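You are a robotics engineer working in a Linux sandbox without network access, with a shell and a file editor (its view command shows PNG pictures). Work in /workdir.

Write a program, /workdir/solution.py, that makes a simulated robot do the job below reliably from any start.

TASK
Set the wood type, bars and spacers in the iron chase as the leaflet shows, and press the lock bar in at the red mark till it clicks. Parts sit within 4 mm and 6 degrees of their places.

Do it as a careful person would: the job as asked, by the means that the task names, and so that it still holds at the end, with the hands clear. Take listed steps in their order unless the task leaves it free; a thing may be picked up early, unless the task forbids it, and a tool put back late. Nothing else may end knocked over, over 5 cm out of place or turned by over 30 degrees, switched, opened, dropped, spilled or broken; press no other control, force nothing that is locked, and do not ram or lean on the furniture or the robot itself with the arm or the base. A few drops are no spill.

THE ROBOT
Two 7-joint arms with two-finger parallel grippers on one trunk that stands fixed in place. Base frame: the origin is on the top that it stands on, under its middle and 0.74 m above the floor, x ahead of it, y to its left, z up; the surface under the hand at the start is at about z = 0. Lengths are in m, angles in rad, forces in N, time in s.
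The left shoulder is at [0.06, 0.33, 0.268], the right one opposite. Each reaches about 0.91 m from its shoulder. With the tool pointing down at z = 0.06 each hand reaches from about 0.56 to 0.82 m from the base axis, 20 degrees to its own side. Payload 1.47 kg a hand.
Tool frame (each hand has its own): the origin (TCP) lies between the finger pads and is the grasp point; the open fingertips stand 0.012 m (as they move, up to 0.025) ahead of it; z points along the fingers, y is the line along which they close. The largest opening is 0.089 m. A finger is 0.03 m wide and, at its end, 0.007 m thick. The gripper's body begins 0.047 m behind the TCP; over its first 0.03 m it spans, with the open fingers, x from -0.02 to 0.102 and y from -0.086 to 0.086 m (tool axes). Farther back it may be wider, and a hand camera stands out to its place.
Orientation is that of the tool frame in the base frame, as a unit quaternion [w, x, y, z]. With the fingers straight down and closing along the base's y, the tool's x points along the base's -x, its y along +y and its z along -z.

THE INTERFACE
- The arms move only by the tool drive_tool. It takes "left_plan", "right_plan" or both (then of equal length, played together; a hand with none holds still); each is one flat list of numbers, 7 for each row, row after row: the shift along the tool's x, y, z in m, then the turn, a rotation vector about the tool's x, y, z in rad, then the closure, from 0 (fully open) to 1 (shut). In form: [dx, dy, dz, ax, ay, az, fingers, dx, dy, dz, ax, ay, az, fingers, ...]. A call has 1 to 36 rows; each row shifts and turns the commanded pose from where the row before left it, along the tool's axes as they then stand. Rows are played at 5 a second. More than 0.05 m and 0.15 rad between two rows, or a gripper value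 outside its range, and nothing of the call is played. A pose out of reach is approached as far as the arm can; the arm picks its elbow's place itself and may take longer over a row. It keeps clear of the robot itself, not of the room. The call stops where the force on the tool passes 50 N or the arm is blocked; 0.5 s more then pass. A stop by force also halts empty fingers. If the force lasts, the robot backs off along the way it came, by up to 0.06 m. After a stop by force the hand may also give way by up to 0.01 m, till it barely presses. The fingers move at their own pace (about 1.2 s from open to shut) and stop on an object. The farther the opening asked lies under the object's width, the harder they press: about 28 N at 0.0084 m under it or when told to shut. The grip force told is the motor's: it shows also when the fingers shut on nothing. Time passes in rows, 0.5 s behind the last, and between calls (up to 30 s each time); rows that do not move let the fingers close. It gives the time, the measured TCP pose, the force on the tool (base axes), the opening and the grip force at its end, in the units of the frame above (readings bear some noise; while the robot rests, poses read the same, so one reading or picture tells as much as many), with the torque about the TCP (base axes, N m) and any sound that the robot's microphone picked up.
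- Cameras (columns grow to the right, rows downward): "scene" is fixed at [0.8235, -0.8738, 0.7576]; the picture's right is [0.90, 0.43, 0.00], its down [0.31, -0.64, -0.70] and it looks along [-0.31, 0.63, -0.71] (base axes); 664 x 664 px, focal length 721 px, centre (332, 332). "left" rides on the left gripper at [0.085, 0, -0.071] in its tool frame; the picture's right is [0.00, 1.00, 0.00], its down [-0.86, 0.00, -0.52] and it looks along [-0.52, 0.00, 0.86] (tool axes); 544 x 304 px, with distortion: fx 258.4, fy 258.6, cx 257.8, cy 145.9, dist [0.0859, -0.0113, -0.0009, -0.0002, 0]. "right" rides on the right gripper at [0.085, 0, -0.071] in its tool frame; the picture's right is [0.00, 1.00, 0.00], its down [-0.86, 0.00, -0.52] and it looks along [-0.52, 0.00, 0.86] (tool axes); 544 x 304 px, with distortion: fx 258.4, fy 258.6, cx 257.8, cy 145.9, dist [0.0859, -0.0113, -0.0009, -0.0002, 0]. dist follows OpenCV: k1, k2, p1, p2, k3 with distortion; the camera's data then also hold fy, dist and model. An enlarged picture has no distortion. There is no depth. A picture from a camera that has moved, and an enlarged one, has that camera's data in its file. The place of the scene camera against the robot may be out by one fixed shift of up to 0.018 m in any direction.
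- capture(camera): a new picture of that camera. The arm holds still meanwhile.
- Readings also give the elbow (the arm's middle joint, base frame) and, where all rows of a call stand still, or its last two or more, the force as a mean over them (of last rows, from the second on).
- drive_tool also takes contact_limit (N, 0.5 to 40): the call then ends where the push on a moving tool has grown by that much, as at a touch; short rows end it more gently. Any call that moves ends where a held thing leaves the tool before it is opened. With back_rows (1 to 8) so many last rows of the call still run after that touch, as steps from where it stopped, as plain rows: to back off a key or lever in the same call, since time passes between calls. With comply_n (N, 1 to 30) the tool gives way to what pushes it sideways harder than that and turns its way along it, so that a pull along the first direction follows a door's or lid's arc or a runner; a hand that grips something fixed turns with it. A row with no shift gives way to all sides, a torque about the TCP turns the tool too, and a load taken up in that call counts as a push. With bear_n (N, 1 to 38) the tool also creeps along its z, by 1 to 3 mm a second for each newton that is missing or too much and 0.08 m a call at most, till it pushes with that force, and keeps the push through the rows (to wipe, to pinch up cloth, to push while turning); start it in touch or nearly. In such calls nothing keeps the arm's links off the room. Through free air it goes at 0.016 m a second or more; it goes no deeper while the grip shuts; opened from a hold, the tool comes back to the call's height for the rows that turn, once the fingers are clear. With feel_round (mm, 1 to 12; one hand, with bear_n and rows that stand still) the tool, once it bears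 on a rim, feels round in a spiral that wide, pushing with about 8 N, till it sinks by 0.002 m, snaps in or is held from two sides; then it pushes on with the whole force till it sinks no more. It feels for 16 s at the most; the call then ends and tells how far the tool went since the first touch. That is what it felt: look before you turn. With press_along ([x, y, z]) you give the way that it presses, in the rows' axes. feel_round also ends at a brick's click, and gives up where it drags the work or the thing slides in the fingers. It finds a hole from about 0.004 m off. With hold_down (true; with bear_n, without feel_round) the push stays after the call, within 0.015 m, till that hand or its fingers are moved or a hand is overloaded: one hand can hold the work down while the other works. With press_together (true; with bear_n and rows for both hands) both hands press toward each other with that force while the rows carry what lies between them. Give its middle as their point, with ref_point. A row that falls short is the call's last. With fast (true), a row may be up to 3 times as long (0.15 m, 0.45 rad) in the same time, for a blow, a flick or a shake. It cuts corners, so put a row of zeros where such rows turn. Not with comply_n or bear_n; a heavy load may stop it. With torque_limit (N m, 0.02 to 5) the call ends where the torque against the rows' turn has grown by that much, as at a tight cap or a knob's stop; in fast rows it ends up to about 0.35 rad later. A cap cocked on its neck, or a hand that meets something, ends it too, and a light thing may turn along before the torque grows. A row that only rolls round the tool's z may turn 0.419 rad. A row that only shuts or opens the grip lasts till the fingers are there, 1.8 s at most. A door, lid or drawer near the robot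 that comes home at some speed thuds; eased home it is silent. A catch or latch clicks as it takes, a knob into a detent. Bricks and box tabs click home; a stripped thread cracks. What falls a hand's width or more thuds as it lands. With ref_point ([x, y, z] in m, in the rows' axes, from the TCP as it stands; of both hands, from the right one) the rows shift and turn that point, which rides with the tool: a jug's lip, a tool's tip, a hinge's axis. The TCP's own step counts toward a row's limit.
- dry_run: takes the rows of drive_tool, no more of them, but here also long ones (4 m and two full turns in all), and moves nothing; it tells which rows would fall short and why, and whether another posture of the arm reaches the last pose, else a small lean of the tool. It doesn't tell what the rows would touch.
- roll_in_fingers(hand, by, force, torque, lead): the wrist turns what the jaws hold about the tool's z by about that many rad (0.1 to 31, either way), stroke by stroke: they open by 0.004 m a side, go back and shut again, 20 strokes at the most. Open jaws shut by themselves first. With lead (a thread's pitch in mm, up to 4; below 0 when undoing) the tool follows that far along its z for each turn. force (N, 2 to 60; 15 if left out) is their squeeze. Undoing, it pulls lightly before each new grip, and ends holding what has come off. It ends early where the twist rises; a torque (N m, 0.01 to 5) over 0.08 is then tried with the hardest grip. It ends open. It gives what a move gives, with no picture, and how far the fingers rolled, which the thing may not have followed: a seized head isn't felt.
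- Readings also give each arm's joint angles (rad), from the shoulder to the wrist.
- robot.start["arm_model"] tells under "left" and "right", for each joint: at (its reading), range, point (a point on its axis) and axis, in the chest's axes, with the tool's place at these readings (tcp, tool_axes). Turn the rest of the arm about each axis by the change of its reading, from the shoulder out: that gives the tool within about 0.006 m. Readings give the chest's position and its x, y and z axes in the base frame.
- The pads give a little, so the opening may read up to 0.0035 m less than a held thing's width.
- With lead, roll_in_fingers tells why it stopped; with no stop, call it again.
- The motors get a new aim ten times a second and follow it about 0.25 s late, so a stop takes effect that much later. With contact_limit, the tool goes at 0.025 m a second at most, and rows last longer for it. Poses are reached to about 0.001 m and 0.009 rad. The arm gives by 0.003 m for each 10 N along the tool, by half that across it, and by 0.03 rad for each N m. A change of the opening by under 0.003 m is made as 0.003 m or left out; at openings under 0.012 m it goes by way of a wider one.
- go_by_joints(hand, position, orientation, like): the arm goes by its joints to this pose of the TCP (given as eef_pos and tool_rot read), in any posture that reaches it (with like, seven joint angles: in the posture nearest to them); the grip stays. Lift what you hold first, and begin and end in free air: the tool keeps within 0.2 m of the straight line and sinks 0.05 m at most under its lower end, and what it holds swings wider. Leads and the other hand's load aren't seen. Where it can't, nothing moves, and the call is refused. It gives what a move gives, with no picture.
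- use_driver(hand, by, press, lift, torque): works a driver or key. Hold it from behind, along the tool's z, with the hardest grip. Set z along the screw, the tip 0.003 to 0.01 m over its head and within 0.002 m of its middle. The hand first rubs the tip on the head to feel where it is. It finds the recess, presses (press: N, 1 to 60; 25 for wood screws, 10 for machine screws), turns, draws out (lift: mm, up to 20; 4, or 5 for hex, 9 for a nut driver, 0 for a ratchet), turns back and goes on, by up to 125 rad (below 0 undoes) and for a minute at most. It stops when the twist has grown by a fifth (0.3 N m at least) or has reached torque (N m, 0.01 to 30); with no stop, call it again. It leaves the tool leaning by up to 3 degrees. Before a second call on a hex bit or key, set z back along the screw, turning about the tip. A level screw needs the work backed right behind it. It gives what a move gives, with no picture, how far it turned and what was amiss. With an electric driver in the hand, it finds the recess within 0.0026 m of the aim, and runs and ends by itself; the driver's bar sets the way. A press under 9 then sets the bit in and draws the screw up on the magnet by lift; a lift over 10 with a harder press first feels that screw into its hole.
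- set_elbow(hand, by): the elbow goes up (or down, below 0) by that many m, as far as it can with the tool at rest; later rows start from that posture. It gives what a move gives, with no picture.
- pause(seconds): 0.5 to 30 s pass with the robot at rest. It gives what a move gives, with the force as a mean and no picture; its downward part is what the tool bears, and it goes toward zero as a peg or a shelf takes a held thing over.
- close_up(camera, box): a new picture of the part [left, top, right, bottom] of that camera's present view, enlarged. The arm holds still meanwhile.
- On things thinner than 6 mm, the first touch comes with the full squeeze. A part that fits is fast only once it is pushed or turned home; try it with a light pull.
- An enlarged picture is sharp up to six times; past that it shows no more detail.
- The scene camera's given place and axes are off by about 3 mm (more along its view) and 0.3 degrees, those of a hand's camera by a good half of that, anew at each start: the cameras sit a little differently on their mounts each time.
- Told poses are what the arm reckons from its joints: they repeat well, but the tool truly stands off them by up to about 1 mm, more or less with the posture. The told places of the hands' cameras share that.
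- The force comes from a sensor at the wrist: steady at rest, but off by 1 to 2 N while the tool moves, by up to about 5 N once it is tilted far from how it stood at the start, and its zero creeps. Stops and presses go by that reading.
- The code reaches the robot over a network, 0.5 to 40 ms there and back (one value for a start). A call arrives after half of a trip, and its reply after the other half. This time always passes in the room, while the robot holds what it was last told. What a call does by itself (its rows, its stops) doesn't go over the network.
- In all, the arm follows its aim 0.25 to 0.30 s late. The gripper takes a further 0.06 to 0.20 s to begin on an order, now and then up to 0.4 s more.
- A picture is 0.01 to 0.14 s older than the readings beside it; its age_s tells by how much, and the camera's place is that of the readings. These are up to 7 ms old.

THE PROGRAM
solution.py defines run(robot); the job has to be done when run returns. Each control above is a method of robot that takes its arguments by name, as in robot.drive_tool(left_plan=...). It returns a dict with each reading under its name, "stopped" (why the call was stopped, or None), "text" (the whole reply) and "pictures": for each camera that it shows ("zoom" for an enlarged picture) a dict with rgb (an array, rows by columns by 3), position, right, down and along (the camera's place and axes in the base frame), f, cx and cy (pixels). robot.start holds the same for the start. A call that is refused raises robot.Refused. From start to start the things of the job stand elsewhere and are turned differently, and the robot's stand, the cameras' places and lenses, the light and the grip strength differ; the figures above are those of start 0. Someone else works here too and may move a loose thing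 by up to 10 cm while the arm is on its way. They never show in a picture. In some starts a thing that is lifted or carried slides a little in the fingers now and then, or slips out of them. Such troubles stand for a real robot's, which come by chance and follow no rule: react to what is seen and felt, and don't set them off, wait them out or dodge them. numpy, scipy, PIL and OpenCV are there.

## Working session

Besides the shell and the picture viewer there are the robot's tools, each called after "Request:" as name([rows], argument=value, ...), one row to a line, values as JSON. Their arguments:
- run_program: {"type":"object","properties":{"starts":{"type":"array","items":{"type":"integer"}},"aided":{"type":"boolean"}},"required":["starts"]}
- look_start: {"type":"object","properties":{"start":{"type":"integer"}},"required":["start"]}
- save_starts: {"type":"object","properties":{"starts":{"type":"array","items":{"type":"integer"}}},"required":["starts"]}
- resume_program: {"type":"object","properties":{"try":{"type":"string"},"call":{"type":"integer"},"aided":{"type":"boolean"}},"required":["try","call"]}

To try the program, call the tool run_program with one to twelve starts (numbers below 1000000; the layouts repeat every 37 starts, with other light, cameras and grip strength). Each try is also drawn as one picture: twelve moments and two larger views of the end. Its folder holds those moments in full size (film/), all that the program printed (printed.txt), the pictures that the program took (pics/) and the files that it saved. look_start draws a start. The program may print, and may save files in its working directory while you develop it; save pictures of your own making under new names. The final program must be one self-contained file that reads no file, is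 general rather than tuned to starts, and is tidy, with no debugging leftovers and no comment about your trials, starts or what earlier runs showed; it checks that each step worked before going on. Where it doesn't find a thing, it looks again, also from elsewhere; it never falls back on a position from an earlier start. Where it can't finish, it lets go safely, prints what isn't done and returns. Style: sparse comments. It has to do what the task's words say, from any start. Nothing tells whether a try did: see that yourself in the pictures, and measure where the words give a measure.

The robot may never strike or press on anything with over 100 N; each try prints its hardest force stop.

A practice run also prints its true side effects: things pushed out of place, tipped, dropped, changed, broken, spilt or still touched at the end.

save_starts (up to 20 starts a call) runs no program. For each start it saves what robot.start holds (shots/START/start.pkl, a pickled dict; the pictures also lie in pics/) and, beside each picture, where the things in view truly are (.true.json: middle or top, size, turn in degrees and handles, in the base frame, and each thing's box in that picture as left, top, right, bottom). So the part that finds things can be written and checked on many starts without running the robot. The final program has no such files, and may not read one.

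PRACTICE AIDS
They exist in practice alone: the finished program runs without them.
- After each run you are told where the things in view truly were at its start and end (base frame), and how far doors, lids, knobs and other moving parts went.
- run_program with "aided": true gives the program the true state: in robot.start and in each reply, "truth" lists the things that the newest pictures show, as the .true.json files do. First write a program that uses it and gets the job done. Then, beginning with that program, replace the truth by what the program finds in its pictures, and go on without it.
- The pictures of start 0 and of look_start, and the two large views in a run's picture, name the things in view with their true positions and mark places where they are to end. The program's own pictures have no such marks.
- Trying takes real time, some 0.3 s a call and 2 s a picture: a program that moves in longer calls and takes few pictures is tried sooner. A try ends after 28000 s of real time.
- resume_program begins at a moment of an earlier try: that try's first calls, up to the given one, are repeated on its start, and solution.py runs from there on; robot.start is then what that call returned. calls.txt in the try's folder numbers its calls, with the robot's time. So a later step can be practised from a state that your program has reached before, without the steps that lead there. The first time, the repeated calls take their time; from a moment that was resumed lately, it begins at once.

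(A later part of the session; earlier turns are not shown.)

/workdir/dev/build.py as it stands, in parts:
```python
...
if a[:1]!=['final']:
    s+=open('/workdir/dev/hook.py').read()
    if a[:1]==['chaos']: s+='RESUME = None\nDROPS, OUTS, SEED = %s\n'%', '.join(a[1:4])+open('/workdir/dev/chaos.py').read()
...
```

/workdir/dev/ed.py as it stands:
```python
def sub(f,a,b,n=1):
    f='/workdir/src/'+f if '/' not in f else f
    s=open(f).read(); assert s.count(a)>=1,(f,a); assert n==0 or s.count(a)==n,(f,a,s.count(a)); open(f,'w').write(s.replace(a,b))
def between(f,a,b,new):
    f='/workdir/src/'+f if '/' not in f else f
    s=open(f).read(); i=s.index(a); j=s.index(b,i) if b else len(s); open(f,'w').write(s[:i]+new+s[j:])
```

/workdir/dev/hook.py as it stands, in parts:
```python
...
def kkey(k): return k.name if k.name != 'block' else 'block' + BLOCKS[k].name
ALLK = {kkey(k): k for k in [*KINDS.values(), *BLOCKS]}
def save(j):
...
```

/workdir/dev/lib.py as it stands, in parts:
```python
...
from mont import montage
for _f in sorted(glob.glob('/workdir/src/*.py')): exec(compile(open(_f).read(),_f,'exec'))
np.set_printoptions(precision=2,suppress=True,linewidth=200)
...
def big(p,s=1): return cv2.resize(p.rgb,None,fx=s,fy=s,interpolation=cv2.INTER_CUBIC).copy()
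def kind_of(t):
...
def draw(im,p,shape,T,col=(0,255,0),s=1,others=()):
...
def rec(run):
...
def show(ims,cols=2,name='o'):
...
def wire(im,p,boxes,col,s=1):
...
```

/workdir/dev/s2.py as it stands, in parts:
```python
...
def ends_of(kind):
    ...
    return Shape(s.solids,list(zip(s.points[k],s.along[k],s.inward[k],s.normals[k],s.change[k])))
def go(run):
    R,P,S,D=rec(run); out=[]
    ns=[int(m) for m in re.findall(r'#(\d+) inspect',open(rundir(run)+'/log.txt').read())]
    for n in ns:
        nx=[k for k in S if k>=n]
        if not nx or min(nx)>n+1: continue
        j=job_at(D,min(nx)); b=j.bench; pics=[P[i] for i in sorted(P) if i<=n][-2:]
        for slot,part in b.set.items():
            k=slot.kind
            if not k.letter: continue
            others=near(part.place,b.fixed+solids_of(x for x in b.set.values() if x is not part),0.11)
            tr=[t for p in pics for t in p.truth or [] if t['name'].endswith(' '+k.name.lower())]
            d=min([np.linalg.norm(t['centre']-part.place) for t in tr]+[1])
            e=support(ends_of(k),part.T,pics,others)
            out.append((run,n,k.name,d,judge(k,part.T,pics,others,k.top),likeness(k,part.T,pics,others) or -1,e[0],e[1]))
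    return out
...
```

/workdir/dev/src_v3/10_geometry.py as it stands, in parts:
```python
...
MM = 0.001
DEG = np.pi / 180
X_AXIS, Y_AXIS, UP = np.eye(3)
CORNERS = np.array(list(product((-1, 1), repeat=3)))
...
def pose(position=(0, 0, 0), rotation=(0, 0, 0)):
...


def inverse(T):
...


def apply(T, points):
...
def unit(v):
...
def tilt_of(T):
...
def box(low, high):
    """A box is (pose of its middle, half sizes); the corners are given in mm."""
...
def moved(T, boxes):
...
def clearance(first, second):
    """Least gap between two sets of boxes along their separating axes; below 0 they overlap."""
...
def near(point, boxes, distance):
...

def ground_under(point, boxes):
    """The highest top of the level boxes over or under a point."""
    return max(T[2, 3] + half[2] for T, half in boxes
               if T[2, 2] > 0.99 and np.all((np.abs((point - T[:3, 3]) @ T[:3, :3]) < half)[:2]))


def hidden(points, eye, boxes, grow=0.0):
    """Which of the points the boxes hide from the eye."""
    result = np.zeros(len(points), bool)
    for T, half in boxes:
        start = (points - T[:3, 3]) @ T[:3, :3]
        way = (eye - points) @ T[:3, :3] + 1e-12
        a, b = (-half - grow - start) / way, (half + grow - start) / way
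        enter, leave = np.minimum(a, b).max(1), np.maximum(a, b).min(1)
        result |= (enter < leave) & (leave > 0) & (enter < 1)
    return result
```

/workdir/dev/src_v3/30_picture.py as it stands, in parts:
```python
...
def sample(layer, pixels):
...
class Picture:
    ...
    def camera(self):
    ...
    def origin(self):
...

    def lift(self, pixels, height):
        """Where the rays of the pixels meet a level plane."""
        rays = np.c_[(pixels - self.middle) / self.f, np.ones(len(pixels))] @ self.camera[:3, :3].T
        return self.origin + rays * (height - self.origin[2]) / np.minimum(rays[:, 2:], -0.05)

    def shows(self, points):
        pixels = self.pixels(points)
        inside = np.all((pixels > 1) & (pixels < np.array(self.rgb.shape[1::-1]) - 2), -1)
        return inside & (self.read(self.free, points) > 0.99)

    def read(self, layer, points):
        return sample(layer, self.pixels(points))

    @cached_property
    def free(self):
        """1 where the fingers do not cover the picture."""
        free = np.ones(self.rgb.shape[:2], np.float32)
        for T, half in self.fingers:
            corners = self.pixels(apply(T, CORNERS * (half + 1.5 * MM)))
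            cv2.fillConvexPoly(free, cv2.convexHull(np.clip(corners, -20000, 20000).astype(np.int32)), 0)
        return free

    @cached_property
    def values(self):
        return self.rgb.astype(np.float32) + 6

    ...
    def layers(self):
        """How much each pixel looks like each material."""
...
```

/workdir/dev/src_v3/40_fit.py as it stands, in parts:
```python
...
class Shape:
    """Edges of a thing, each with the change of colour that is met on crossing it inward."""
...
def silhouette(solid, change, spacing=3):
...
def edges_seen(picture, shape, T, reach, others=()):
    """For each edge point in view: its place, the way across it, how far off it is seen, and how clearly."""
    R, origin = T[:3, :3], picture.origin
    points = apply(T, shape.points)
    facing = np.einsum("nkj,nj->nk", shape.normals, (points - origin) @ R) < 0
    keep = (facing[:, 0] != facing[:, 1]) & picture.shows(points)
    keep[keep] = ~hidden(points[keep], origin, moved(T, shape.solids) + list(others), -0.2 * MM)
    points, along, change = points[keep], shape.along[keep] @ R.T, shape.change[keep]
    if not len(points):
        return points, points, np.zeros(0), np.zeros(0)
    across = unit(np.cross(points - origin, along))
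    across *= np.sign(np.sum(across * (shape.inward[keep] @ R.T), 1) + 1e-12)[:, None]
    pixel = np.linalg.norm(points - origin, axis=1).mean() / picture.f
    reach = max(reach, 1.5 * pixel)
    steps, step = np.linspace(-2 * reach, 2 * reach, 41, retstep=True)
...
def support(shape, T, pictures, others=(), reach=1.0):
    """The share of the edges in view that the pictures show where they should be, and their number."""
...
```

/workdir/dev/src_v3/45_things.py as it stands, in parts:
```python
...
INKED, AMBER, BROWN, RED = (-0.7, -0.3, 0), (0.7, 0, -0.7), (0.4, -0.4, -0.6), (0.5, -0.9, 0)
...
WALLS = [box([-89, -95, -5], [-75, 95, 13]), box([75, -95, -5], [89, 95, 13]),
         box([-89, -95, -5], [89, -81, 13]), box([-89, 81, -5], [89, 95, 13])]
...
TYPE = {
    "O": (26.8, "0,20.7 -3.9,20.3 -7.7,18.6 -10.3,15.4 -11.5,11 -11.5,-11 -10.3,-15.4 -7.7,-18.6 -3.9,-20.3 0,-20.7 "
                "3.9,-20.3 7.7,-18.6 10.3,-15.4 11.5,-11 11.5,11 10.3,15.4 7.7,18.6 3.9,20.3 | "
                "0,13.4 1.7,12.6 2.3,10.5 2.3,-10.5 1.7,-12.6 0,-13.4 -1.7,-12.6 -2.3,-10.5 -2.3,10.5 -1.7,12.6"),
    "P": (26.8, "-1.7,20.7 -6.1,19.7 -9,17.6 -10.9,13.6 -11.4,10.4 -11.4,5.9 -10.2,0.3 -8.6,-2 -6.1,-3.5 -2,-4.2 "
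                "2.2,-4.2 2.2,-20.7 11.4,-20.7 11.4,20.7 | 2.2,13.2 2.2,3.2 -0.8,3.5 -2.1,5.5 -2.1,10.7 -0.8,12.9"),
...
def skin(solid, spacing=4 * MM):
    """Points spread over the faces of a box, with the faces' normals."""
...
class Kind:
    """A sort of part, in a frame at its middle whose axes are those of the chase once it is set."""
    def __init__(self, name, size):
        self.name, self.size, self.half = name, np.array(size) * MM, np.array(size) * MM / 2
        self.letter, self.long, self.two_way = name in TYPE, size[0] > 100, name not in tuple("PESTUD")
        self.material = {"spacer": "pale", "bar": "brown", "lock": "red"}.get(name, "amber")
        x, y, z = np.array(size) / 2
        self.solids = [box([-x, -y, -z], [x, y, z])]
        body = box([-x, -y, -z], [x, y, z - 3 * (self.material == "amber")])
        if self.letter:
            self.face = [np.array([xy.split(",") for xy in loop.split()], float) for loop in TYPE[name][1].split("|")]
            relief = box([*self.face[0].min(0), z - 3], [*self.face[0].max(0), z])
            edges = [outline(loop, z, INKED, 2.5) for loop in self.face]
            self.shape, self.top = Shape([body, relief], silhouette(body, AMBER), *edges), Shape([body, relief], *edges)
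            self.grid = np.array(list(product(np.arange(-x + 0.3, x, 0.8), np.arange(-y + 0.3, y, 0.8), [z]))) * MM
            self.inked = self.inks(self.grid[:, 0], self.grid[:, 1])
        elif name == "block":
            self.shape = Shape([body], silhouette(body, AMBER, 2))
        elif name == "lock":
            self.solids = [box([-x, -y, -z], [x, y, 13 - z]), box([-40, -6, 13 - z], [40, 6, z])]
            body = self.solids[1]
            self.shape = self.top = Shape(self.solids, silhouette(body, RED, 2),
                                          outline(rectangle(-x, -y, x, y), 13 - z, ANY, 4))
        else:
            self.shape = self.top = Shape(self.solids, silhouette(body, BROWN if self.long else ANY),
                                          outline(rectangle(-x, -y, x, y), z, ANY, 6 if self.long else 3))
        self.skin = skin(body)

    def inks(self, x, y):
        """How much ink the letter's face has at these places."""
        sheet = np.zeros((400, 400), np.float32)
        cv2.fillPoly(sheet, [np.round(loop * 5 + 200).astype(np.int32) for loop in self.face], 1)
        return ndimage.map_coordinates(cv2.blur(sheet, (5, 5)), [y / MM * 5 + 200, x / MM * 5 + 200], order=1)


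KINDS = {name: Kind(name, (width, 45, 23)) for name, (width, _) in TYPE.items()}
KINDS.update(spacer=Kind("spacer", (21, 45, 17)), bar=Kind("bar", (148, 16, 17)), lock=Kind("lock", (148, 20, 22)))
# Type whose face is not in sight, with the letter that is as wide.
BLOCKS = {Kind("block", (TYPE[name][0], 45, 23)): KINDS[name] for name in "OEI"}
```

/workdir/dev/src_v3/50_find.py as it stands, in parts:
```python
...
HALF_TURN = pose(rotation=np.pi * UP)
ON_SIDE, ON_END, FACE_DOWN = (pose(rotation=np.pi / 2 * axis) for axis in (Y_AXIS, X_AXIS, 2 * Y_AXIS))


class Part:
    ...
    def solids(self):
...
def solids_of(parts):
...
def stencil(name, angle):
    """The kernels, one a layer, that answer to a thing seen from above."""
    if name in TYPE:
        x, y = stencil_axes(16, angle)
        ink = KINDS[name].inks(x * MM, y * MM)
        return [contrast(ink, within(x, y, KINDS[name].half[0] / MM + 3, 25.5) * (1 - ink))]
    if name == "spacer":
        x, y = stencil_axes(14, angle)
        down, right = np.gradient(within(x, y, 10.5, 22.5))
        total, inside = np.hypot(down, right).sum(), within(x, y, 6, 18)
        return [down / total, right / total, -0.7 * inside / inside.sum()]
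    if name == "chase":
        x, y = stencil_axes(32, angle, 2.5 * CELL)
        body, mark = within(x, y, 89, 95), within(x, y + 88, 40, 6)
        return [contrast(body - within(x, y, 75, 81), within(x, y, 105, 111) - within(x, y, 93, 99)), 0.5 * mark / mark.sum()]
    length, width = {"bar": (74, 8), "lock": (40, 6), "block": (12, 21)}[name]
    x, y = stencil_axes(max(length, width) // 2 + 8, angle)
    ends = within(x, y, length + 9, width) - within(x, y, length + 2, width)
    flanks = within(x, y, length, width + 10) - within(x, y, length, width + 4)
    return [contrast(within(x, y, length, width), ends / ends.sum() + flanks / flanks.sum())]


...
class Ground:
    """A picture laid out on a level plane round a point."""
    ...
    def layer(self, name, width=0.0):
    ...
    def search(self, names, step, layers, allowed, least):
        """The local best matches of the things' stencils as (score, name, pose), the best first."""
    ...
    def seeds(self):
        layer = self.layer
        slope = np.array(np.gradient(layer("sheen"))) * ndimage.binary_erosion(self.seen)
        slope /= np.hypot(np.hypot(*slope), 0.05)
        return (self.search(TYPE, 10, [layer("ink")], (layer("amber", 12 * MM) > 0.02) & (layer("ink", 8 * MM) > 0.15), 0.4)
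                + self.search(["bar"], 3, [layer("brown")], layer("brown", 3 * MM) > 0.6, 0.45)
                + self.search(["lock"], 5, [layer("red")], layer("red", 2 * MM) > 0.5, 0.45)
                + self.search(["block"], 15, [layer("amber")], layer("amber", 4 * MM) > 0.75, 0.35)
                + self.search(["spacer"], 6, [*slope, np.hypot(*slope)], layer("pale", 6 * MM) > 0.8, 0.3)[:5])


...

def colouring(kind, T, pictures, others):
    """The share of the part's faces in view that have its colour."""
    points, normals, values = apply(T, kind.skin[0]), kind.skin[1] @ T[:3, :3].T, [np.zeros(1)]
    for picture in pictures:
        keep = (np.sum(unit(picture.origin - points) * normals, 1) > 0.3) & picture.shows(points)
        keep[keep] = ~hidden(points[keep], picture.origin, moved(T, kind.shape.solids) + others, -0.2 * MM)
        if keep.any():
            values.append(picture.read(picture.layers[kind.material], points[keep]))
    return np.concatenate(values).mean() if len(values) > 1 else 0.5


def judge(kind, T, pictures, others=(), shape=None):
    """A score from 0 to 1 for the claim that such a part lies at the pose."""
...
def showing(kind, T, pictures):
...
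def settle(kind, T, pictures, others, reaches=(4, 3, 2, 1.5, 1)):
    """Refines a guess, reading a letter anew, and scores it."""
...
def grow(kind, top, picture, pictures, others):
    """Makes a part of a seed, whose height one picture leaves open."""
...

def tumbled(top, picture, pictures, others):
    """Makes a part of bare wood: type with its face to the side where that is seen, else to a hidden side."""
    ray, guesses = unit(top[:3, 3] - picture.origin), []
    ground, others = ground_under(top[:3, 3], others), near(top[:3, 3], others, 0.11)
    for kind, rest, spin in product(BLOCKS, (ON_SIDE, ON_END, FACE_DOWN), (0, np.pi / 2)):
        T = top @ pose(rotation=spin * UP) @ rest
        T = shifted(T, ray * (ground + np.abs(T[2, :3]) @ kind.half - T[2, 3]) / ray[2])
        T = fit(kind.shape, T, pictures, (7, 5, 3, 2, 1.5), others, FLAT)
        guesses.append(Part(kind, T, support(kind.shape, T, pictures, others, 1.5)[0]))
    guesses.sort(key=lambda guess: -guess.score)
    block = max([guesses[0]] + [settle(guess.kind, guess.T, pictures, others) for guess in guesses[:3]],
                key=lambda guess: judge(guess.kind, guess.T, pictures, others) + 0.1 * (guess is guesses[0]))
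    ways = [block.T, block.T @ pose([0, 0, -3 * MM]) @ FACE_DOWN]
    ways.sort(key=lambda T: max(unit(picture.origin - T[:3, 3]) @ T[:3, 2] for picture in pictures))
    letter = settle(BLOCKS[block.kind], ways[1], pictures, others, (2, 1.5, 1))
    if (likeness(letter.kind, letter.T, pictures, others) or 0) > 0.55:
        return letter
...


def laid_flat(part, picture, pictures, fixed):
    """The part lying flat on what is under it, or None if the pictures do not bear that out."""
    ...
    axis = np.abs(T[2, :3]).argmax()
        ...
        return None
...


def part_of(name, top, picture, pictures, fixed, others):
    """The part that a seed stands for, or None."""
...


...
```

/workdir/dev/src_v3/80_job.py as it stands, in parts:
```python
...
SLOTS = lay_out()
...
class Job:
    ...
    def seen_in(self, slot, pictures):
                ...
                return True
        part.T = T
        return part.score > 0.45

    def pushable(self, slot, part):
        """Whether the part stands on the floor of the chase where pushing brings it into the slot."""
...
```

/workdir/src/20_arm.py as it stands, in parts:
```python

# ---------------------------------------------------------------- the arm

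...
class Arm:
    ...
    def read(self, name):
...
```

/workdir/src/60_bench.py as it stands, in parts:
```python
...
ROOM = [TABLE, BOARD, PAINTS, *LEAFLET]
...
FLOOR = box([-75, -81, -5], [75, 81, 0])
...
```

```bash
cd /workdir/dev; python3 - <<'E'
s=open('s2.py').read()
s=s.replace("e=support(ends_of(k),part.T,pics,others)","e=margin(k,part.T,pics,others)")
s=s.replace("def go(run):",'''def margin(k,T,pics,others):
    pts=apply(T,np.array(list(product(np.linspace(-0.6,0.6,7)*k.half[0],(-21.8*MM,21.8*MM),[k.half[2]-3*MM])))); v=[];u=[]
    for p in pics:
        keep=p.shows(pts)&~hidden(pts,p.origin,moved(T,k.shape.solids)+others,-0.2*MM)
        if keep.any():
            v+=list(p.read(p.layers['amber'],pts[keep]))
    return np.mean(v) if v else -1,len(v)
def go(run):''')
open('s2.py','w').write(s)
E
python3 s2.py | head -40
```

```text
O 283 min [ 0.64  0.57  0.46 21.  ] p1 [ 0.8   0.81  0.59 21.  ] med [ 0.91  0.91  0.75 21.  ]
P 209 min [ 0.81  0.84  0.49 21.  ] p1 [ 0.83  0.85  0.52 21.  ] med [ 0.93  0.91  0.67 21.  ]
E 220 min [ 0.66  0.58  0.37 21.  ] p1 [ 0.79  0.85  0.41 21.  ] med [ 0.92  0.91  0.56 21.  ]
N 242 min [ 0.78  0.81  0.44 21.  ] p1 [ 0.78  0.84  0.5  21.  ] med [ 0.92  0.89  0.63 21.  ]
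S 27 min [ 0.82  0.85  0.62 21.  ] p1 [ 0.82  0.85  0.63 21.  ] med [ 0.88  0.89  0.79 21.  ]
T 38 min [ 0.85  0.88  0.44 21.  ] p1 [ 0.85  0.88  0.45 21.  ] med [ 0.93  0.94  0.62 21.  ]
U 52 min [ 0.86  0.88  0.51 21.  ] p1 [ 0.87  0.88  0.51 21.  ] med [ 0.96  0.93  0.66 21.  ]
D 84 min [ 0.86  0.78  0.5  21.  ] p1 [ 0.88  0.82  0.51 21.  ] med [ 0.96  0.92  0.68 21.  ]
I 94 min [ 0.78  0.71  0.41 21.  ] p1 [ 0.86  0.8   0.5  21.93] med [ 0.97  0.89  0.66 22.  ]
('016_start3', 147, 'N') [ 0.    0.86  0.86  0.55 21.  ]
('016_start3', 184, 'N') [ 0.    0.9   0.87  0.55 21.  ]
('016_start3', 184, 'E') [ 0.    0.87  0.89  0.47 21.  ]
('016_start3', 194, 'N') [ 0.    0.91  0.85  0.6  21.  ]
('016_start3', 194, 'E') [ 0.    0.89  0.89  0.46 21.  ]
('016_start3', 204, 'N') [ 0.    0.89  0.83  0.56 21.  ]
('016_start3', 204, 'E') [ 0.    0.85  0.89  0.51 21.  ]
('016_start3', 215, 'E') [ 0.    0.9   0.88  0.6  21.  ]
('016_start3', 242, 'N') [ 0.    0.84  0.87  0.59 21.  ]
('016_start3', 270, 'N') [ 0.    0.85  0.87  0.58 21.  ]
('016_start3', 270, 'E') [ 0.    0.83  0.87  0.54 21.  ]
('016_start3', 270, 'P') [ 0.    0.83  0.87  0.59 21.  ]
('016_start3', 280, 'N') [ 0.    0.81  0.84  0.59 21.  ]
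('016_start3', 280, 'E') [ 0.    0.78  0.86  0.48 21.  ]
('016_start3', 280, 'O') [ 0.    0.78  0.83  0.59 21.  ]
('016_start3', 338, 'N') [ 0.    0.87  0.88  0.59 21.  ]
('016_start3', 338, 'E') [ 0.    0.86  0.89  0.58 21.  ]
('016_start3', 367, 'E') [ 0.    0.88  0.85  0.59 21.  ]
('016_start3', 409, 'N') [ 0.    0.89  0.89  0.49 21.  ]
('016_start3', 409, 'E') [ 0.    0.87  0.88  0.54 21.  ]
('016_start3', 409, 'P') [ 0.    0.88  0.86  0.55 21.  ]
('016_start3', 409, 'O') [ 0.    0.91  0.9   0.6  21.  ]
('016_start3', 448, 'N') [ 0.    0.9   0.9   0.57 21.  ]
('016_start3', 448, 'E') [ 0.    0.89  0.89  0.55 21.  ]
('016_start3', 448, 'I') [ 0.    0.96  0.87  0.41 28.  ]
('016_start3', 476, 'N') [ 0.    0.86  0.85  0.6  21.  ]
('016_start3', 476, 'E') [ 0.    0.85  0.87  0.56 21.  ]
('016_start3', 476, 'I') [ 0.    0.9   0.84  0.58 28.  ]
('016_start3', 504, 'E') [ 0.    0.86  0.87  0.57 21.  ]
('016_start3', 504, 'P') [ 0.    0.85  0.85  0.55 21.  ]
('016_start3', 514, 'E') [ 0.    0.87  0.88  0.55 21.  ]Traceback (most recent call last):
  File "/workdir/dev/s2.py", line 38, in <module>
    if o[3]>=0.004 or o[4]<0.75 or o[6]<0.6: print(o[:3],np.array(o[3:]))
                                             ~~~~~^^^^^^^^^^^^^^^^^^^^^^^
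BrokenPipeError: [Errno 32] Broken pipe
```

```bash
cd /workdir/dev; sed -i 's/ or o\[6\]<0.6: print/ or o[6]<0.4: print/' s2.py; python3 s2.py | tail -n +10
```

```text
('016_start6', 429, 'E') [ 0.    0.95  0.91  0.39 21.  ]
('017_start15', 322, 'E') [ 0.    0.7   0.79  0.47 21.  ]
('017_start18', 384, 'P') [ 0.    0.47  0.51  0.6  21.  ]
('017_start18', 407, 'P') [ 0.01  0.49  0.55  0.62 21.  ]
('017_start9', 762, 'I') [ 0.14  0.76  0.66  0.15 22.  ]
('017_start9', 790, 'I') [ 0.14  0.55  0.45  0.08 22.  ]
('017_start9', 820, 'I') [ 0.14  0.57  0.47  0.05 22.  ]
('017_start2', 243, 'E') [ 0.    0.87  0.9   0.37 21.  ]
('017_start19', 294, 'E') [ 0.    0.66  0.58  0.55 21.  ]
('017_start5', 642, 'E') [ 0.01  0.48  0.39  0.48 21.  ]
('017_start14', 516, 'O') [ 0.    0.64  0.57  0.46 28.  ]
```

```bash
cd /workdir/dev; python3 - <<'E'
from ed import *
between('10_geometry.py','def ground_under','# ---------------------------------------------------------------- the arm' if 0 else None,'''def ground_under(point, boxes):
    """The highest top of the level boxes over or under a point."""
    return max(T[2, 3] + half[2] for T, half in boxes
               if T[2, 2] > 0.99 and np.all((np.abs((point - T[:3, 3]) @ T[:3, :3]) < half)[:2]))


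def entry(start, way, solid, grow=0.0):
    """After how many times their way the rays enter the box; infinite if they miss it."""
    T, half = solid
    start, way = (start - T[:3, 3]) @ T[:3, :3], way @ T[:3, :3] + 1e-12
    a, b = (-half - grow - start) / way, (half + grow - start) / way
    enter, leave = np.minimum(a, b).max(-1), np.maximum(a, b).min(-1)
    return np.where((enter < leave) & (leave > 0), enter, np.inf)


def hidden(points, eye, boxes):
    """Which of the points the boxes hide from the eye."""
    result = np.zeros(len(points), bool)
    for solid in boxes:
        result |= entry(points, eye - points, solid, -0.2 * MM) < 1
    return result

''')
import re
for f in ('40_fit.py','50_find.py'):
    p='/workdir/src/'+f; s=open(p).read(); s=s.replace(', -0.2 * MM)',')'); open(p,'w').write(s)
sub('30_picture.py','''    def lift(self, pixels, height):
        """Where the rays of the pixels meet a level plane."""
        rays = np.c_[(pixels - self.middle) / self.f, np.ones(len(pixels))] @ self.camera[:3, :3].T
        return self.origin + rays * (height - self.origin[2]) / np.minimum(rays[:, 2:], -0.05)
''','''    @cached_property
    def rays(self):
        pixels = np.dstack(np.meshgrid(*map(np.arange, self.rgb.shape[1::-1])))
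        return unit(np.dstack([(pixels - self.middle) / self.f, np.ones(self.rgb.shape[:2])])) @ self.camera[:3, :3].T
''')
between('45_things.py','        body = box([-x, -y, -z], [x, y, z - 3','        if self.letter:','''        body = box([-x, -y, -z], [x, y, z - 3 * self.letter])
''')
sub('45_things.py','''        elif name == "block":
            self.shape = Shape([body], silhouette(body, AMBER, 2))
''','')
sub('45_things.py','''            self.inked = self.inks(self.grid[:, 0], self.grid[:, 1])
''','''            self.inked = self.inks(self.grid[:, 0], self.grid[:, 1])
            self.margins = np.array(list(product(np.linspace(-0.6 * x, 0.6 * x, 7), (0.7 - y, y - 0.7), [z - 3]))) * MM, UP
''')
sub('45_things.py','''# Type whose face is not in sight, with the letter that is as wide.
BLOCKS = {Kind("block", (TYPE[name][0], 45, 23)): KINDS[name] for name in "OEI"}
''','')
sub('45_things.py','''    def inks(self, x, y):''','''    def inks(self, x, y, blur=MM):''')
sub('45_things.py','''        return ndimage.map_coordinates(cv2.blur(sheet, (5, 5)), [y / MM * 5 + 200, x / MM * 5 + 200], order=1)''',
'''        sheet = cv2.blur(sheet, (round(blur / MM * 5),) * 2)
        return ndimage.map_coordinates(sheet, [y / MM * 5 + 200, x / MM * 5 + 200], order=1)''')
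sub('50_find.py','''ON_SIDE, ON_END, FACE_DOWN = (pose(rotation=np.pi / 2 * axis) for axis in (Y_AXIS, X_AXIS, 2 * Y_AXIS))
''','''ON_SIDE = pose(rotation=np.pi / 2 * Y_AXIS)
''')
sub('50_find.py',', "block": (12, 21)}','}')
sub('50_find.py','''                + self.search(["block"], 15, [layer("amber")], layer("amber", 4 * MM) > 0.75, 0.35)
''','')
between('50_find.py','def tumbled','def laid_flat','')
sub('50_find.py','''def colouring(kind, T, pictures, others):
    """The share of the part's faces in view that have its colour."""
    points, normals, values = apply(T, kind.skin[0]), kind.skin[1] @ T[:3, :3].T, [np.zeros(1)]
''','''def colouring(kind, T, pictures, others, surface=None):
    """The share of the part's faces in view that have its colour."""
    points, normals = surface or kind.skin
    points, normals, values = apply(T, points), normals @ T[:3, :3].T, [np.zeros(1)]
''')
between('50_find.py','def part_of',None,'''def resting(part, picture, pictures, fixed, others):
    """The part as it rests on what is known, or None if it cannot lie there."""
    if part.score < 0.45 or clearance(part.solids, fixed) < -5 * MM:
        return None
    flat = laid_flat(part, picture, showing(part.kind, part.T, pictures), fixed)
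    borne = clearance(part.solids, [solid for solid in fixed if solid[0][2, 2] > 0.99] + others) < 5 * MM
    # Grain and paint on the board look much like a spacer's edges, so a spacer has to be plain to see.
    if part.kind.name == "spacer":
        return flat if flat and flat.score > 0.7 else part if borne and part.score > 0.85 else None
    return flat or (part if borne else None)


def find_parts(pictures, middle, radius, fixed, wanted):
    """The parts that the pictures show lying more or less flat round a point, apart from the fixed solids."""
    parts = []
    seeds = [(seed, picture) for picture in pictures for seed in Ground(picture, middle, radius, wanted).seeds()]
    seeds.sort(key=lambda x: (x[0][1] == "spacer", -x[0][0]))
    for (_, name, top), picture in seeds:
        known = solids_of(part for part in parts if part.score > 0.68)
        if near(top[:3, 3] - 5 * MM * UP, known + fixed, 3 * MM):
            continue
        part = grow(KINDS[name], top, picture, pictures, fixed + known)
        if name == "spacer" and part.score < 0.8:
            part = max(part, grow(part.kind, top @ ON_SIDE, picture, pictures, fixed + known), key=lambda x: x.score)
        part = resting(part, picture, pictures, fixed, known)
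        rivals = [other for other in parts if part and clearance(part.solids, other.solids) < -4 * MM]
        if part and all(part.score > other.score for other in rivals):
            parts = [other for other in parts if other not in rivals] + [part]
    return parts
''')
open('/workdir/src/55_hunt.py','w').write('''

# ---------------------------------------------------------------- finding what has tumbled

class Comparison:
    """A picture beside what the known things alone would show of a material."""

    def __init__(self, picture, material, fixed, parts):
        self.picture, self.seen, rays = picture, picture.layers[material], picture.rays
        self.depth, self.known = np.ones(rays.shape[:2], np.float32), np.zeros(rays.shape[:2], np.float32)
        for solid, part in [(solid, None) for solid in fixed] + [(solid, part) for part in parts for solid in part.solids]:
            corners = picture.pixels(apply(solid[0], CORNERS * solid[1]))[:, ::-1].clip(0, 9999).astype(int)
            crop = tuple(map(slice, corners.min(0), corners.max(0) + 2)) if part else np.s_[:, :]
            depth = entry(picture.origin, rays[crop], solid)
            nearer = depth < self.depth[crop]
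            self.depth[crop][nearer] = depth[nearer]
            self.known[crop][nearer] = bool(part and part.kind.material == material)
            if part and part.kind.letter and material == "amber":
                x, y, z = apply(inverse(part.T), picture.origin + depth[nearer, None] * rays[crop][nearer]).T
                self.known[crop][nearer] -= part.kind.inks(x, y) * (z > part.kind.half[2] - 3 * MM)

    def blurred(self, layer, width):
        return cv2.GaussianBlur(layer, (0, 0), width * self.picture.f / np.median(self.depth))

    def surprises(self):
        """Places where much more of the material is seen than is known, as (how much, point behind it)."""
        excess = self.blurred(np.maximum(self.seen - cv2.dilate(self.known, np.ones((3, 3))), 0) * self.picture.free, 4 * MM)
        peaks = (excess > 0.3) & (excess == cv2.dilate(excess, np.ones((31, 31))))
        return zip(excess[peaks], self.picture.origin + self.depth[peaks, None] * self.picture.rays[peaks])

    @lru_cache(8)
    def stack(self, width):
        layers = [self.blurred(layer, width) for layer in (self.seen, self.known, self.picture.layers["iron"])]
        return np.dstack(layers + [cv2.dilate(self.depth, np.ones((3, 3))) * np.pad(self.picture.free[1:-1, 1:-1], 1)])

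    def gain(self, points, normals, ink, width):
        """How much better the picture is explained with each set of surface points, and how much of them is seen."""
        rays = self.picture.origin.astype(np.float32) - points
        distance = np.sqrt(np.einsum("npi,npi->np", rays, rays))
        seen, known, dark, depth = np.moveaxis(self.picture.read(self.stack(width), points), -1, 0)
        area = np.maximum(np.einsum("npi,npi->np", rays, normals), 0) / distance * (distance < depth + 2 * MM)
        gain = (seen - known) ** 2 - (seen + ink - 1) ** 2 - np.maximum(ink - dark, 0) ** 2
        return np.sum(area * gain, 1), area.sum(1)


def best_pose(kind, point, comparisons, solids):
    """The pose, lying anyhow near the point, in which a part explains the pictures best; with its merit."""
    rng, (points, normals), cell, cells = np.random.default_rng(0), kind.skin, 2 * MM, 70
    on_face = kind.letter & (normals[:, 2] > 0)
    points = points + np.outer(on_face, 2 * MM * UP)
    ticks = np.arange(-cells, cells + 1) * cell
    above = np.dstack(np.meshgrid(point[0] + ticks, point[1] + ticks) + (np.full((len(ticks),) * 2, 0.1),))
    relief = (0.1 - np.min([entry(above, -UP, solid) for solid in near(point, solids, 0.15)], 0)).astype(np.float32)
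    relief = cv2.erode(relief, np.ones((3, 3)))

    def merit(turns, places, width):
        R = turns.as_matrix().astype(np.float32).transpose(0, 2, 1)
        at, facing = points.astype(np.float32) @ R + places[:, None].astype(np.float32), normals.astype(np.float32) @ R
        ink = on_face * kind.inks(*points.T[:2], 3 * width) if kind.letter else 0
        gain, area = np.sum([comparison.gain(at, facing, ink, width) for comparison in comparisons], 0)
        gap = (at[..., 2] - sample(relief, (at[..., :2] - point[:2]) / cell + cells)) / MM
        return gain - 0.5 * np.maximum(-gap - 1, 0).sum(1) - 2 * np.maximum(gap.min(1) - 3, 0), area

    count, cube = 3000, Rotation.create_group("O")
    level = Rotation.from_rotvec(np.outer(rng.uniform(0, 7, count), UP)) * cube[rng.integers(24, size=count)]
    turns = Rotation.from_rotvec(rng.normal(size=(count, 3)) * rng.choice([0, 0.3], (count, 1))) * level
    toward = unit(np.mean([comparison.picture.origin for comparison in comparisons], 0) - point)
    places = point + np.outer(rng.uniform(5, 30, count) * MM, toward) + rng.normal(size=(count, 3)) * kind.half.max() / 3
    keep = np.argsort(-merit(turns, places, 3 * MM)[0])
    for kept, spread, width in [(80, 1, 3), (40, 0.6, 2), (16, 0.35, 1), (6, 0.15, 1)]:
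        turns, places = turns[keep[:kept]], places[keep[:kept]]
        for _ in range(8):
            steps = rng.normal(size=(kept, 800 // kept, 6)) * spread * rng.uniform(size=(kept, 800 // kept, 1))
            steps[:, 0] = 0
            parents, steps = np.repeat(np.arange(kept), 800 // kept), steps.reshape(-1, 6)
            turns = Rotation.from_rotvec(steps[:, :3] * 6 * MM / kind.half.max()) * turns[parents]
            places = places[parents] + steps[:, 3:] * 4 * MM
            scores, areas = merit(turns, places, width * MM)
            best = scores.reshape(kept, -1).argmax(1) + np.arange(kept) * (800 // kept)
            turns, places, scores, areas = turns[best], places[best], scores[best], areas[best]
        keep = np.argsort(-scores)
    return scores[keep[0]], areas[keep[0]], pose(places[keep[0]], turns[keep[0]].as_matrix())
''')
sub('80_job.py','''        part.T = T
        return part.score > 0.45
''','''        part.T = T
        # A narrow gap in a row looks much like an I, but has no wood at its ends.
        return part.score > 0.45 and (not kind.letter or part.score + colouring(kind, T, pictures, others, kind.margins) > 1)
''')
sub('/workdir/dev/lib.py',"ALLK = {kkey(k): k for k in [*KINDS.values(), *BLOCKS]}","ALLK = {**KINDS, **{'block'+n:KINDS[n] for n in 'OEI'}}")
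sub('/workdir/dev/hook.py',"ALLK = {kkey(k): k for k in [*KINDS.values(), *BLOCKS]}","ALLK = {**KINDS, **{'block'+n:KINDS[n] for n in 'OEI'}}")
E
cat > k2.py <<'E'
# hunt on recorded looks: k2.py RUN FROM TO name
from lib import *
run,a,b,name=sys.argv[1],int(sys.argv[2]),int(sys.argv[3]),sys.argv[4]
R,P,S,D=rec(run)
T=[t for i,(n,k,r) in R.items() if a-4<=i<=b for t in r.get('truth') or [] if t['name'].endswith(name)]
C=S[min(S)]['room']; tr=T[-1] if len(sys.argv)<6 else min(T,key=lambda t:np.linalg.norm(apply(inverse(C),t['centre'])[:2]*1e3-eval(sys.argv[5])))
c=np.array(tr['centre']); print('truth',apply(inverse(C),c)*1e3,tr['yaw'],tr['tilt']); kind=kind_of(tr)
def txt(p): return '%s d=%s tilt %.0f sc %.2f'%(p.kind.name,C[:3,:3].T@(p.place-c)*1e3,tilt_of(p.T)/DEG,p.score)
ims=[]
for L in D['looks']:
    if not a<=L['n']<=b: continue
    pics=[P[i] for i in sorted(P) if i<=L['n']][-L['count']:] if L['count'] else []
    vis=[bool(p.shows(c[None])[0]) for p in pics]
    if not any(vis): continue
    fixed=moved(L['room'],ROOM)+moved(L['chase'],[FLOOR,*WALLS]); parts=[Part(SLOTS[i].kind,T) for i,T in L['set']]
    target=L['target']; middle=np.r_[target[:2],max(L['chase'][2,3]+15*MM,target[2]+8*MM)]
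    found=find_parts(pics,middle,L['distance'],fixed+solids_of(parts),lambda x:apply(inverse(C),x)[...,1]<0.2)
    print('look',L['n'],apply(inverse(C),target)*1e3,vis,'stencil',[txt(p) for p in found if np.linalg.norm(p.place-c)<0.035])
    parts+=[p for p in found if np.linalg.norm(p.place-c)>0.02 and p.score>0.6]
    t=time.time(); cs=[Comparison(p,kind.material,fixed,parts) for p in pics]
    su=sorted([s for x in cs for s in x.surprises() if apply(inverse(C),s[1])[1]<0.2],key=lambda s:-s[0]); print('  t %.1f'%(time.time()-t),[('%.2f'%s,np.round(apply(inverse(C),p)*1e3)) for s,p in su][:8])
    mine=[p for s,p in su if np.linalg.norm(p-c)<0.05]
    if not mine: continue
    t=time.time(); sc,ar,T=best_pose(kind,mine[0],cs,fixed+solids_of(parts)); q=Part(kind,T,judge(kind,T,pics,fixed+solids_of(parts)))
    q2=settle(kind,T,pics,fixed+solids_of(parts),(2,1.5,1))
    print('  t %.1f gain %.0f area %.0f'%(time.time()-t,sc,ar),txt(q),'->',txt(q2))
    for p in pics:
        im=big(p,2); wire(im,p,q.solids,(255,0,0),2); draw(im,p,q2.kind.shape,q2.T,s=2)
        u=(p.pixels(c[None])[0]*2).astype(int); im=np.pad(im,((110,110),(110,110),(0,0)))
        if 0<=u[0]<im.shape[1]-220 and 0<=u[1]<im.shape[0]-220: ims.append(im[u[1]:u[1]+220,u[0]:u[0]+220])
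if ims: show(ims[:12],6)
E
python3 k2.py 017_start13 185 222 " e"
```

```text
truth [-104.06   62.93   14.88] -45.0 61
look 187 [-30.77  36.61   0.03] [True, True] stencil ['P d=[-26.71 -15.84  -8.37] tilt 0 sc 0.57']
  t 0.3 [('1.00', array([-126.,   67.,   -5.])), ('1.00', array([-292.,   17.,   -5.])), ('1.00', array([-128.,   57.,   -5.])), ('1.00', array([-294.,   11.,   -5.])), ('0.97', array([-200.,   95.,   -5.])), ('0.83', array([-83., -69.,  13.])), ('0.78', array([-82., -71.,  13.])), ('0.52', array([ 32., 197.,  25.]))]
  t 1.3 gain 91 area 131 E d=[-13.54  -5.67  -4.34] tilt 90 sc 0.18 -> E d=[-13.16  -5.02  -2.2 ] tilt 90 sc 0.23
look 203 [-170.   15.    0.] [True, True] stencil ['P d=[-26.7  -15.83  -8.37] tilt 0 sc 0.69']
  t 0.4 [('1.00', array([-107.,   88.,   -5.])), ('1.00', array([-105.,   69.,   -5.])), ('1.00', array([-105.,   50.,   -5.]))]
  t 1.3 gain 111 area 126 E d=[-3.8   0.1  -3.36] tilt 102 sc 0.42 -> E d=[-4.11 -0.23 -0.74] tilt 107 sc 0.45
look 207 [-108.07   62.93   13.07] [True, True] stencil ['P d=[-26.72 -15.74  -8.37] tilt 0 sc 0.69', 'I d=[ 8.3   0.31 -0.76] tilt 14 sc 0.48']
  t 0.3 [('1.00', array([-113.,   84.,   -5.])), ('0.99', array([-108.,   44.,   -5.])), ('0.98', array([-108.,   64.,   -5.]))]
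  t 1.3 gain 80 area 112 E d=[-3.38  1.06 -4.36] tilt 97 sc 0.27 -> E d=[-2.37  0.25 -0.81] tilt 94 sc 0.34
look 216 [-0.22  0.16  0.05] [False, True] stencil ['P d=[-26.98 -15.6   -8.38] tilt 0 sc 0.62']
  t 0.4 [('0.98', array([-200.,   99.,   -5.])), ('0.89', array([-82., -70.,  13.])), ('0.88', array([-126.,   78.,   -5.])), ('0.49', array([ 31., 195.,  22.])), ('0.38', array([-162.,  -89.,   -5.])), ('0.34', array([-81., -76.,  13.])), ('0.32', array([-150.,  -38.,   12.]))]
  t 1.4 gain 11 area 75 E d=[-2.55  0.43 -4.16] tilt 70 sc 0.46 -> E d=[-0.44  0.69 -0.06] tilt 63 sc 0.65
look 220 [-0.22  0.16 30.05] [True, False] stencil ['P d=[-26.71 -15.48  -8.37] tilt 0 sc 0.66']
  t 0.3 [('1.00', array([-293.,   18.,   -5.])), ('1.00', array([-295.,   12.,   -5.])), ('0.97', array([-199.,  100.,   -5.])), ('0.91', array([112., 198.,  26.])), ('0.90', array([-82., -70.,  13.])), ('0.90', array([-123.,   79.,   -5.])), ('0.85', array([-109.,   48.,   -5.])), ('0.64', array([-82., -71.,  13.]))]
  t 1.3 gain 19 area 65 E d=[-2.98 -0.61  3.05] tilt 115 sc 0.29 -> E d=[-3.5  -1.44  2.72] tilt 114 sc 0.41
```

View /workdir/dev/o.png

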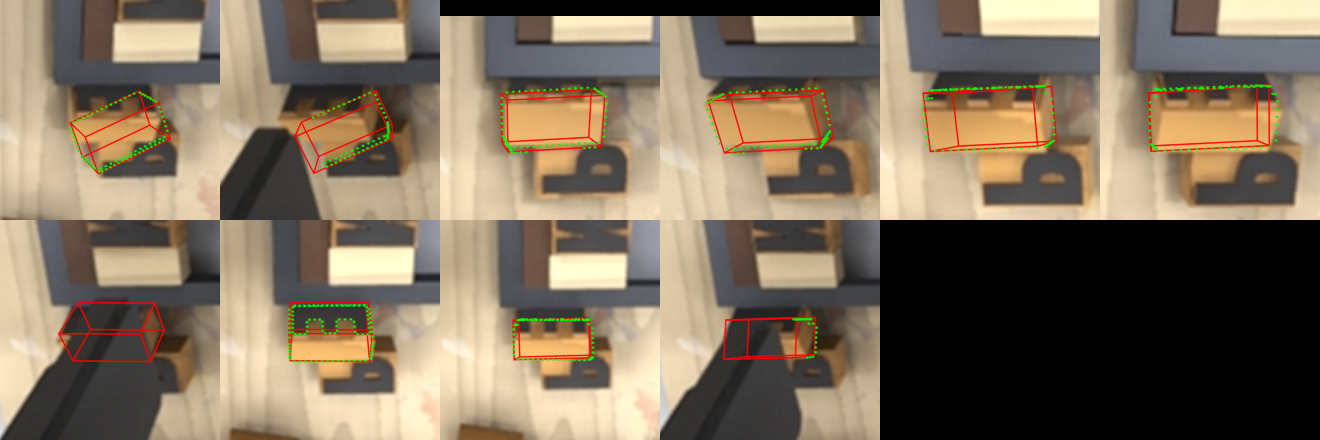

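```bash
cd /workdir/dev; python3 - <<'E'
from ed import *
between('55_hunt.py','class Comparison','def best_pose','''class Comparison:
    """A picture beside what the known things alone would show: how much of a material, and how much black."""

    def __init__(self, picture, material, room, chase, parts):
        self.picture, rays = picture, picture.rays
        self.seen = np.dstack([picture.layers[material], picture.layers["iron"]])
        self.depth, self.known = np.ones(rays.shape[:2], np.float32), np.zeros_like(self.seen)
        things = [(solid, None, (0, 0)) for solid in room] + [(solid, None, (0, 1)) for solid in chase]
        things += [(solid, part, (part.kind.material == material, 0)) for part in parts for solid in part.solids]
        for solid, part, colour in things:
            corners = picture.pixels(apply(solid[0], CORNERS * solid[1]))[:, ::-1].clip(0, 9999).astype(int)
            crop = tuple(map(slice, corners.min(0), corners.max(0) + 2)) if part else np.s_[:, :]
            depth = entry(picture.origin, rays[crop], solid)
            nearer = depth < self.depth[crop]
            if part and part.kind.letter:
                x, y, z = apply(inverse(part.T), picture.origin + depth[nearer, None] * rays[crop][nearer]).T
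                ink = part.kind.inks(x, y) * (z > part.kind.half[2] - 3 * MM)
                colour = np.c_[colour[0] * (1 - ink), ink]
            self.depth[crop][nearer], self.known[crop][nearer] = depth[nearer], colour

    def blurred(self, layer, width):
        return cv2.GaussianBlur(layer, (0, 0), width * self.picture.f / np.median(self.depth))

    def surprises(self):
        """Places where much more of the material is seen than is known, as (how much, point behind it)."""
        excess = np.maximum(self.seen - cv2.dilate(self.known, np.ones((3, 3))), 0)[..., 0] * self.picture.free
        excess = self.blurred(excess, 4 * MM)
        peaks = (excess > 0.3) & (excess == cv2.dilate(excess, np.ones((31, 31))))
        return zip(excess[peaks], self.picture.origin + self.depth[peaks, None] * self.picture.rays[peaks])

    @lru_cache(8)
    def stack(self, width):
        seen = self.blurred(self.seen, width)
        amiss = np.sum((seen - self.blurred(self.known, width)) ** 2, 2)
        return np.dstack([seen, amiss, cv2.dilate(self.depth, np.ones((3, 3))) * np.pad(self.picture.free[1:-1, 1:-1], 1)])

    def gain(self, points, normals, ink, width):
        """How much better the picture is explained with each set of surface points, and how much of them is seen."""
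        rays = self.picture.origin.astype(np.float32) - points
        distance = np.sqrt(np.einsum("npi,npi->np", rays, rays))
        material, black, amiss, depth = np.moveaxis(self.picture.read(self.stack(width), points), -1, 0)
        area = np.maximum(np.einsum("npi,npi->np", rays, normals), 0) / distance * (distance < depth + 2 * MM)
        return np.sum(area * (amiss - (material + ink - 1) ** 2 - (black - ink) ** 2), 1), area.sum(1)


''')
sub('/workdir/dev/k2.py','Comparison(p,kind.material,fixed,parts)','Comparison(p,kind.material,fixed[:-5],fixed[-5:],parts)')
E
python3 k2.py 017_start13 185 222 " e" | cut -c1-150
```

```text
truth [-104.06   62.93   14.88] -45.0 61
look 187 [-30.77  36.61   0.03] [True, True] stencil ['P d=[-26.71 -15.84  -8.37] tilt 0 sc 0.57']
  t 0.3 [('1.00', array([-126.,   67.,   -5.])), ('1.00', array([-292.,   17.,   -5.])), ('1.00', array([-128.,   57.,   -5.])), ('1.00', array([-294.
  t 1.2 gain 99 area 135 E d=[-2.18  0.36 -2.34] tilt 79 sc 0.37 -> E d=[ 0.05 -0.29  1.  ] tilt 64 sc 0.69
look 203 [-170.   15.    0.] [True, True] stencil ['P d=[-26.7  -15.83  -8.37] tilt 0 sc 0.69']
  t 0.3 [('1.00', array([-107.,   88.,   -5.])), ('1.00', array([-105.,   69.,   -5.])), ('1.00', array([-105.,   50.,   -5.]))]
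  t 1.1 gain 112 area 126 E d=[-3.79  0.17 -2.61] tilt 103 sc 0.43 -> E d=[-4.08 -0.28 -0.57] tilt 107 sc 0.46
look 207 [-108.07   62.93   13.07] [True, True] stencil ['P d=[-26.72 -15.74  -8.37] tilt 0 sc 0.69', 'I d=[ 8.3   0.31 -0.76] tilt 14 sc 0.48']
  t 0.3 [('1.00', array([-113.,   84.,   -5.])), ('0.99', array([-108.,   44.,   -5.])), ('0.98', array([-108.,   64.,   -5.]))]
  t 1.3 gain 94 area 142 E d=[ 0.7  -0.14 -1.93] tilt 74 sc 0.45 -> E d=[0.34 0.22 0.29] tilt 61 sc 0.72
look 216 [-0.22  0.16  0.05] [False, True] stencil ['P d=[-26.98 -15.6   -8.38] tilt 0 sc 0.62']
  t 0.4 [('0.98', array([-200.,   99.,   -5.])), ('0.89', array([-82., -70.,  13.])), ('0.88', array([-126.,   78.,   -5.])), ('0.49', array([ 31., 19
  t 1.3 gain 28 area 76 E d=[-3.41  0.15 -4.25] tilt 74 sc 0.51 -> E d=[-0.36  0.69  0.12] tilt 63 sc 0.65
look 220 [-0.22  0.16 30.05] [True, False] stencil ['P d=[-26.71 -15.48  -8.37] tilt 0 sc 0.66']
  t 0.4 [('1.00', array([-293.,   18.,   -5.])), ('1.00', array([-295.,   12.,   -5.])), ('0.97', array([-199.,  100.,   -5.])), ('0.91', array([112.,
  t 1.3 gain 32 area 85 E d=[ 0.07  0.71 -4.12] tilt 72 sc 0.42 -> E d=[0.4  0.09 0.15] tilt 61 sc 0.61
```

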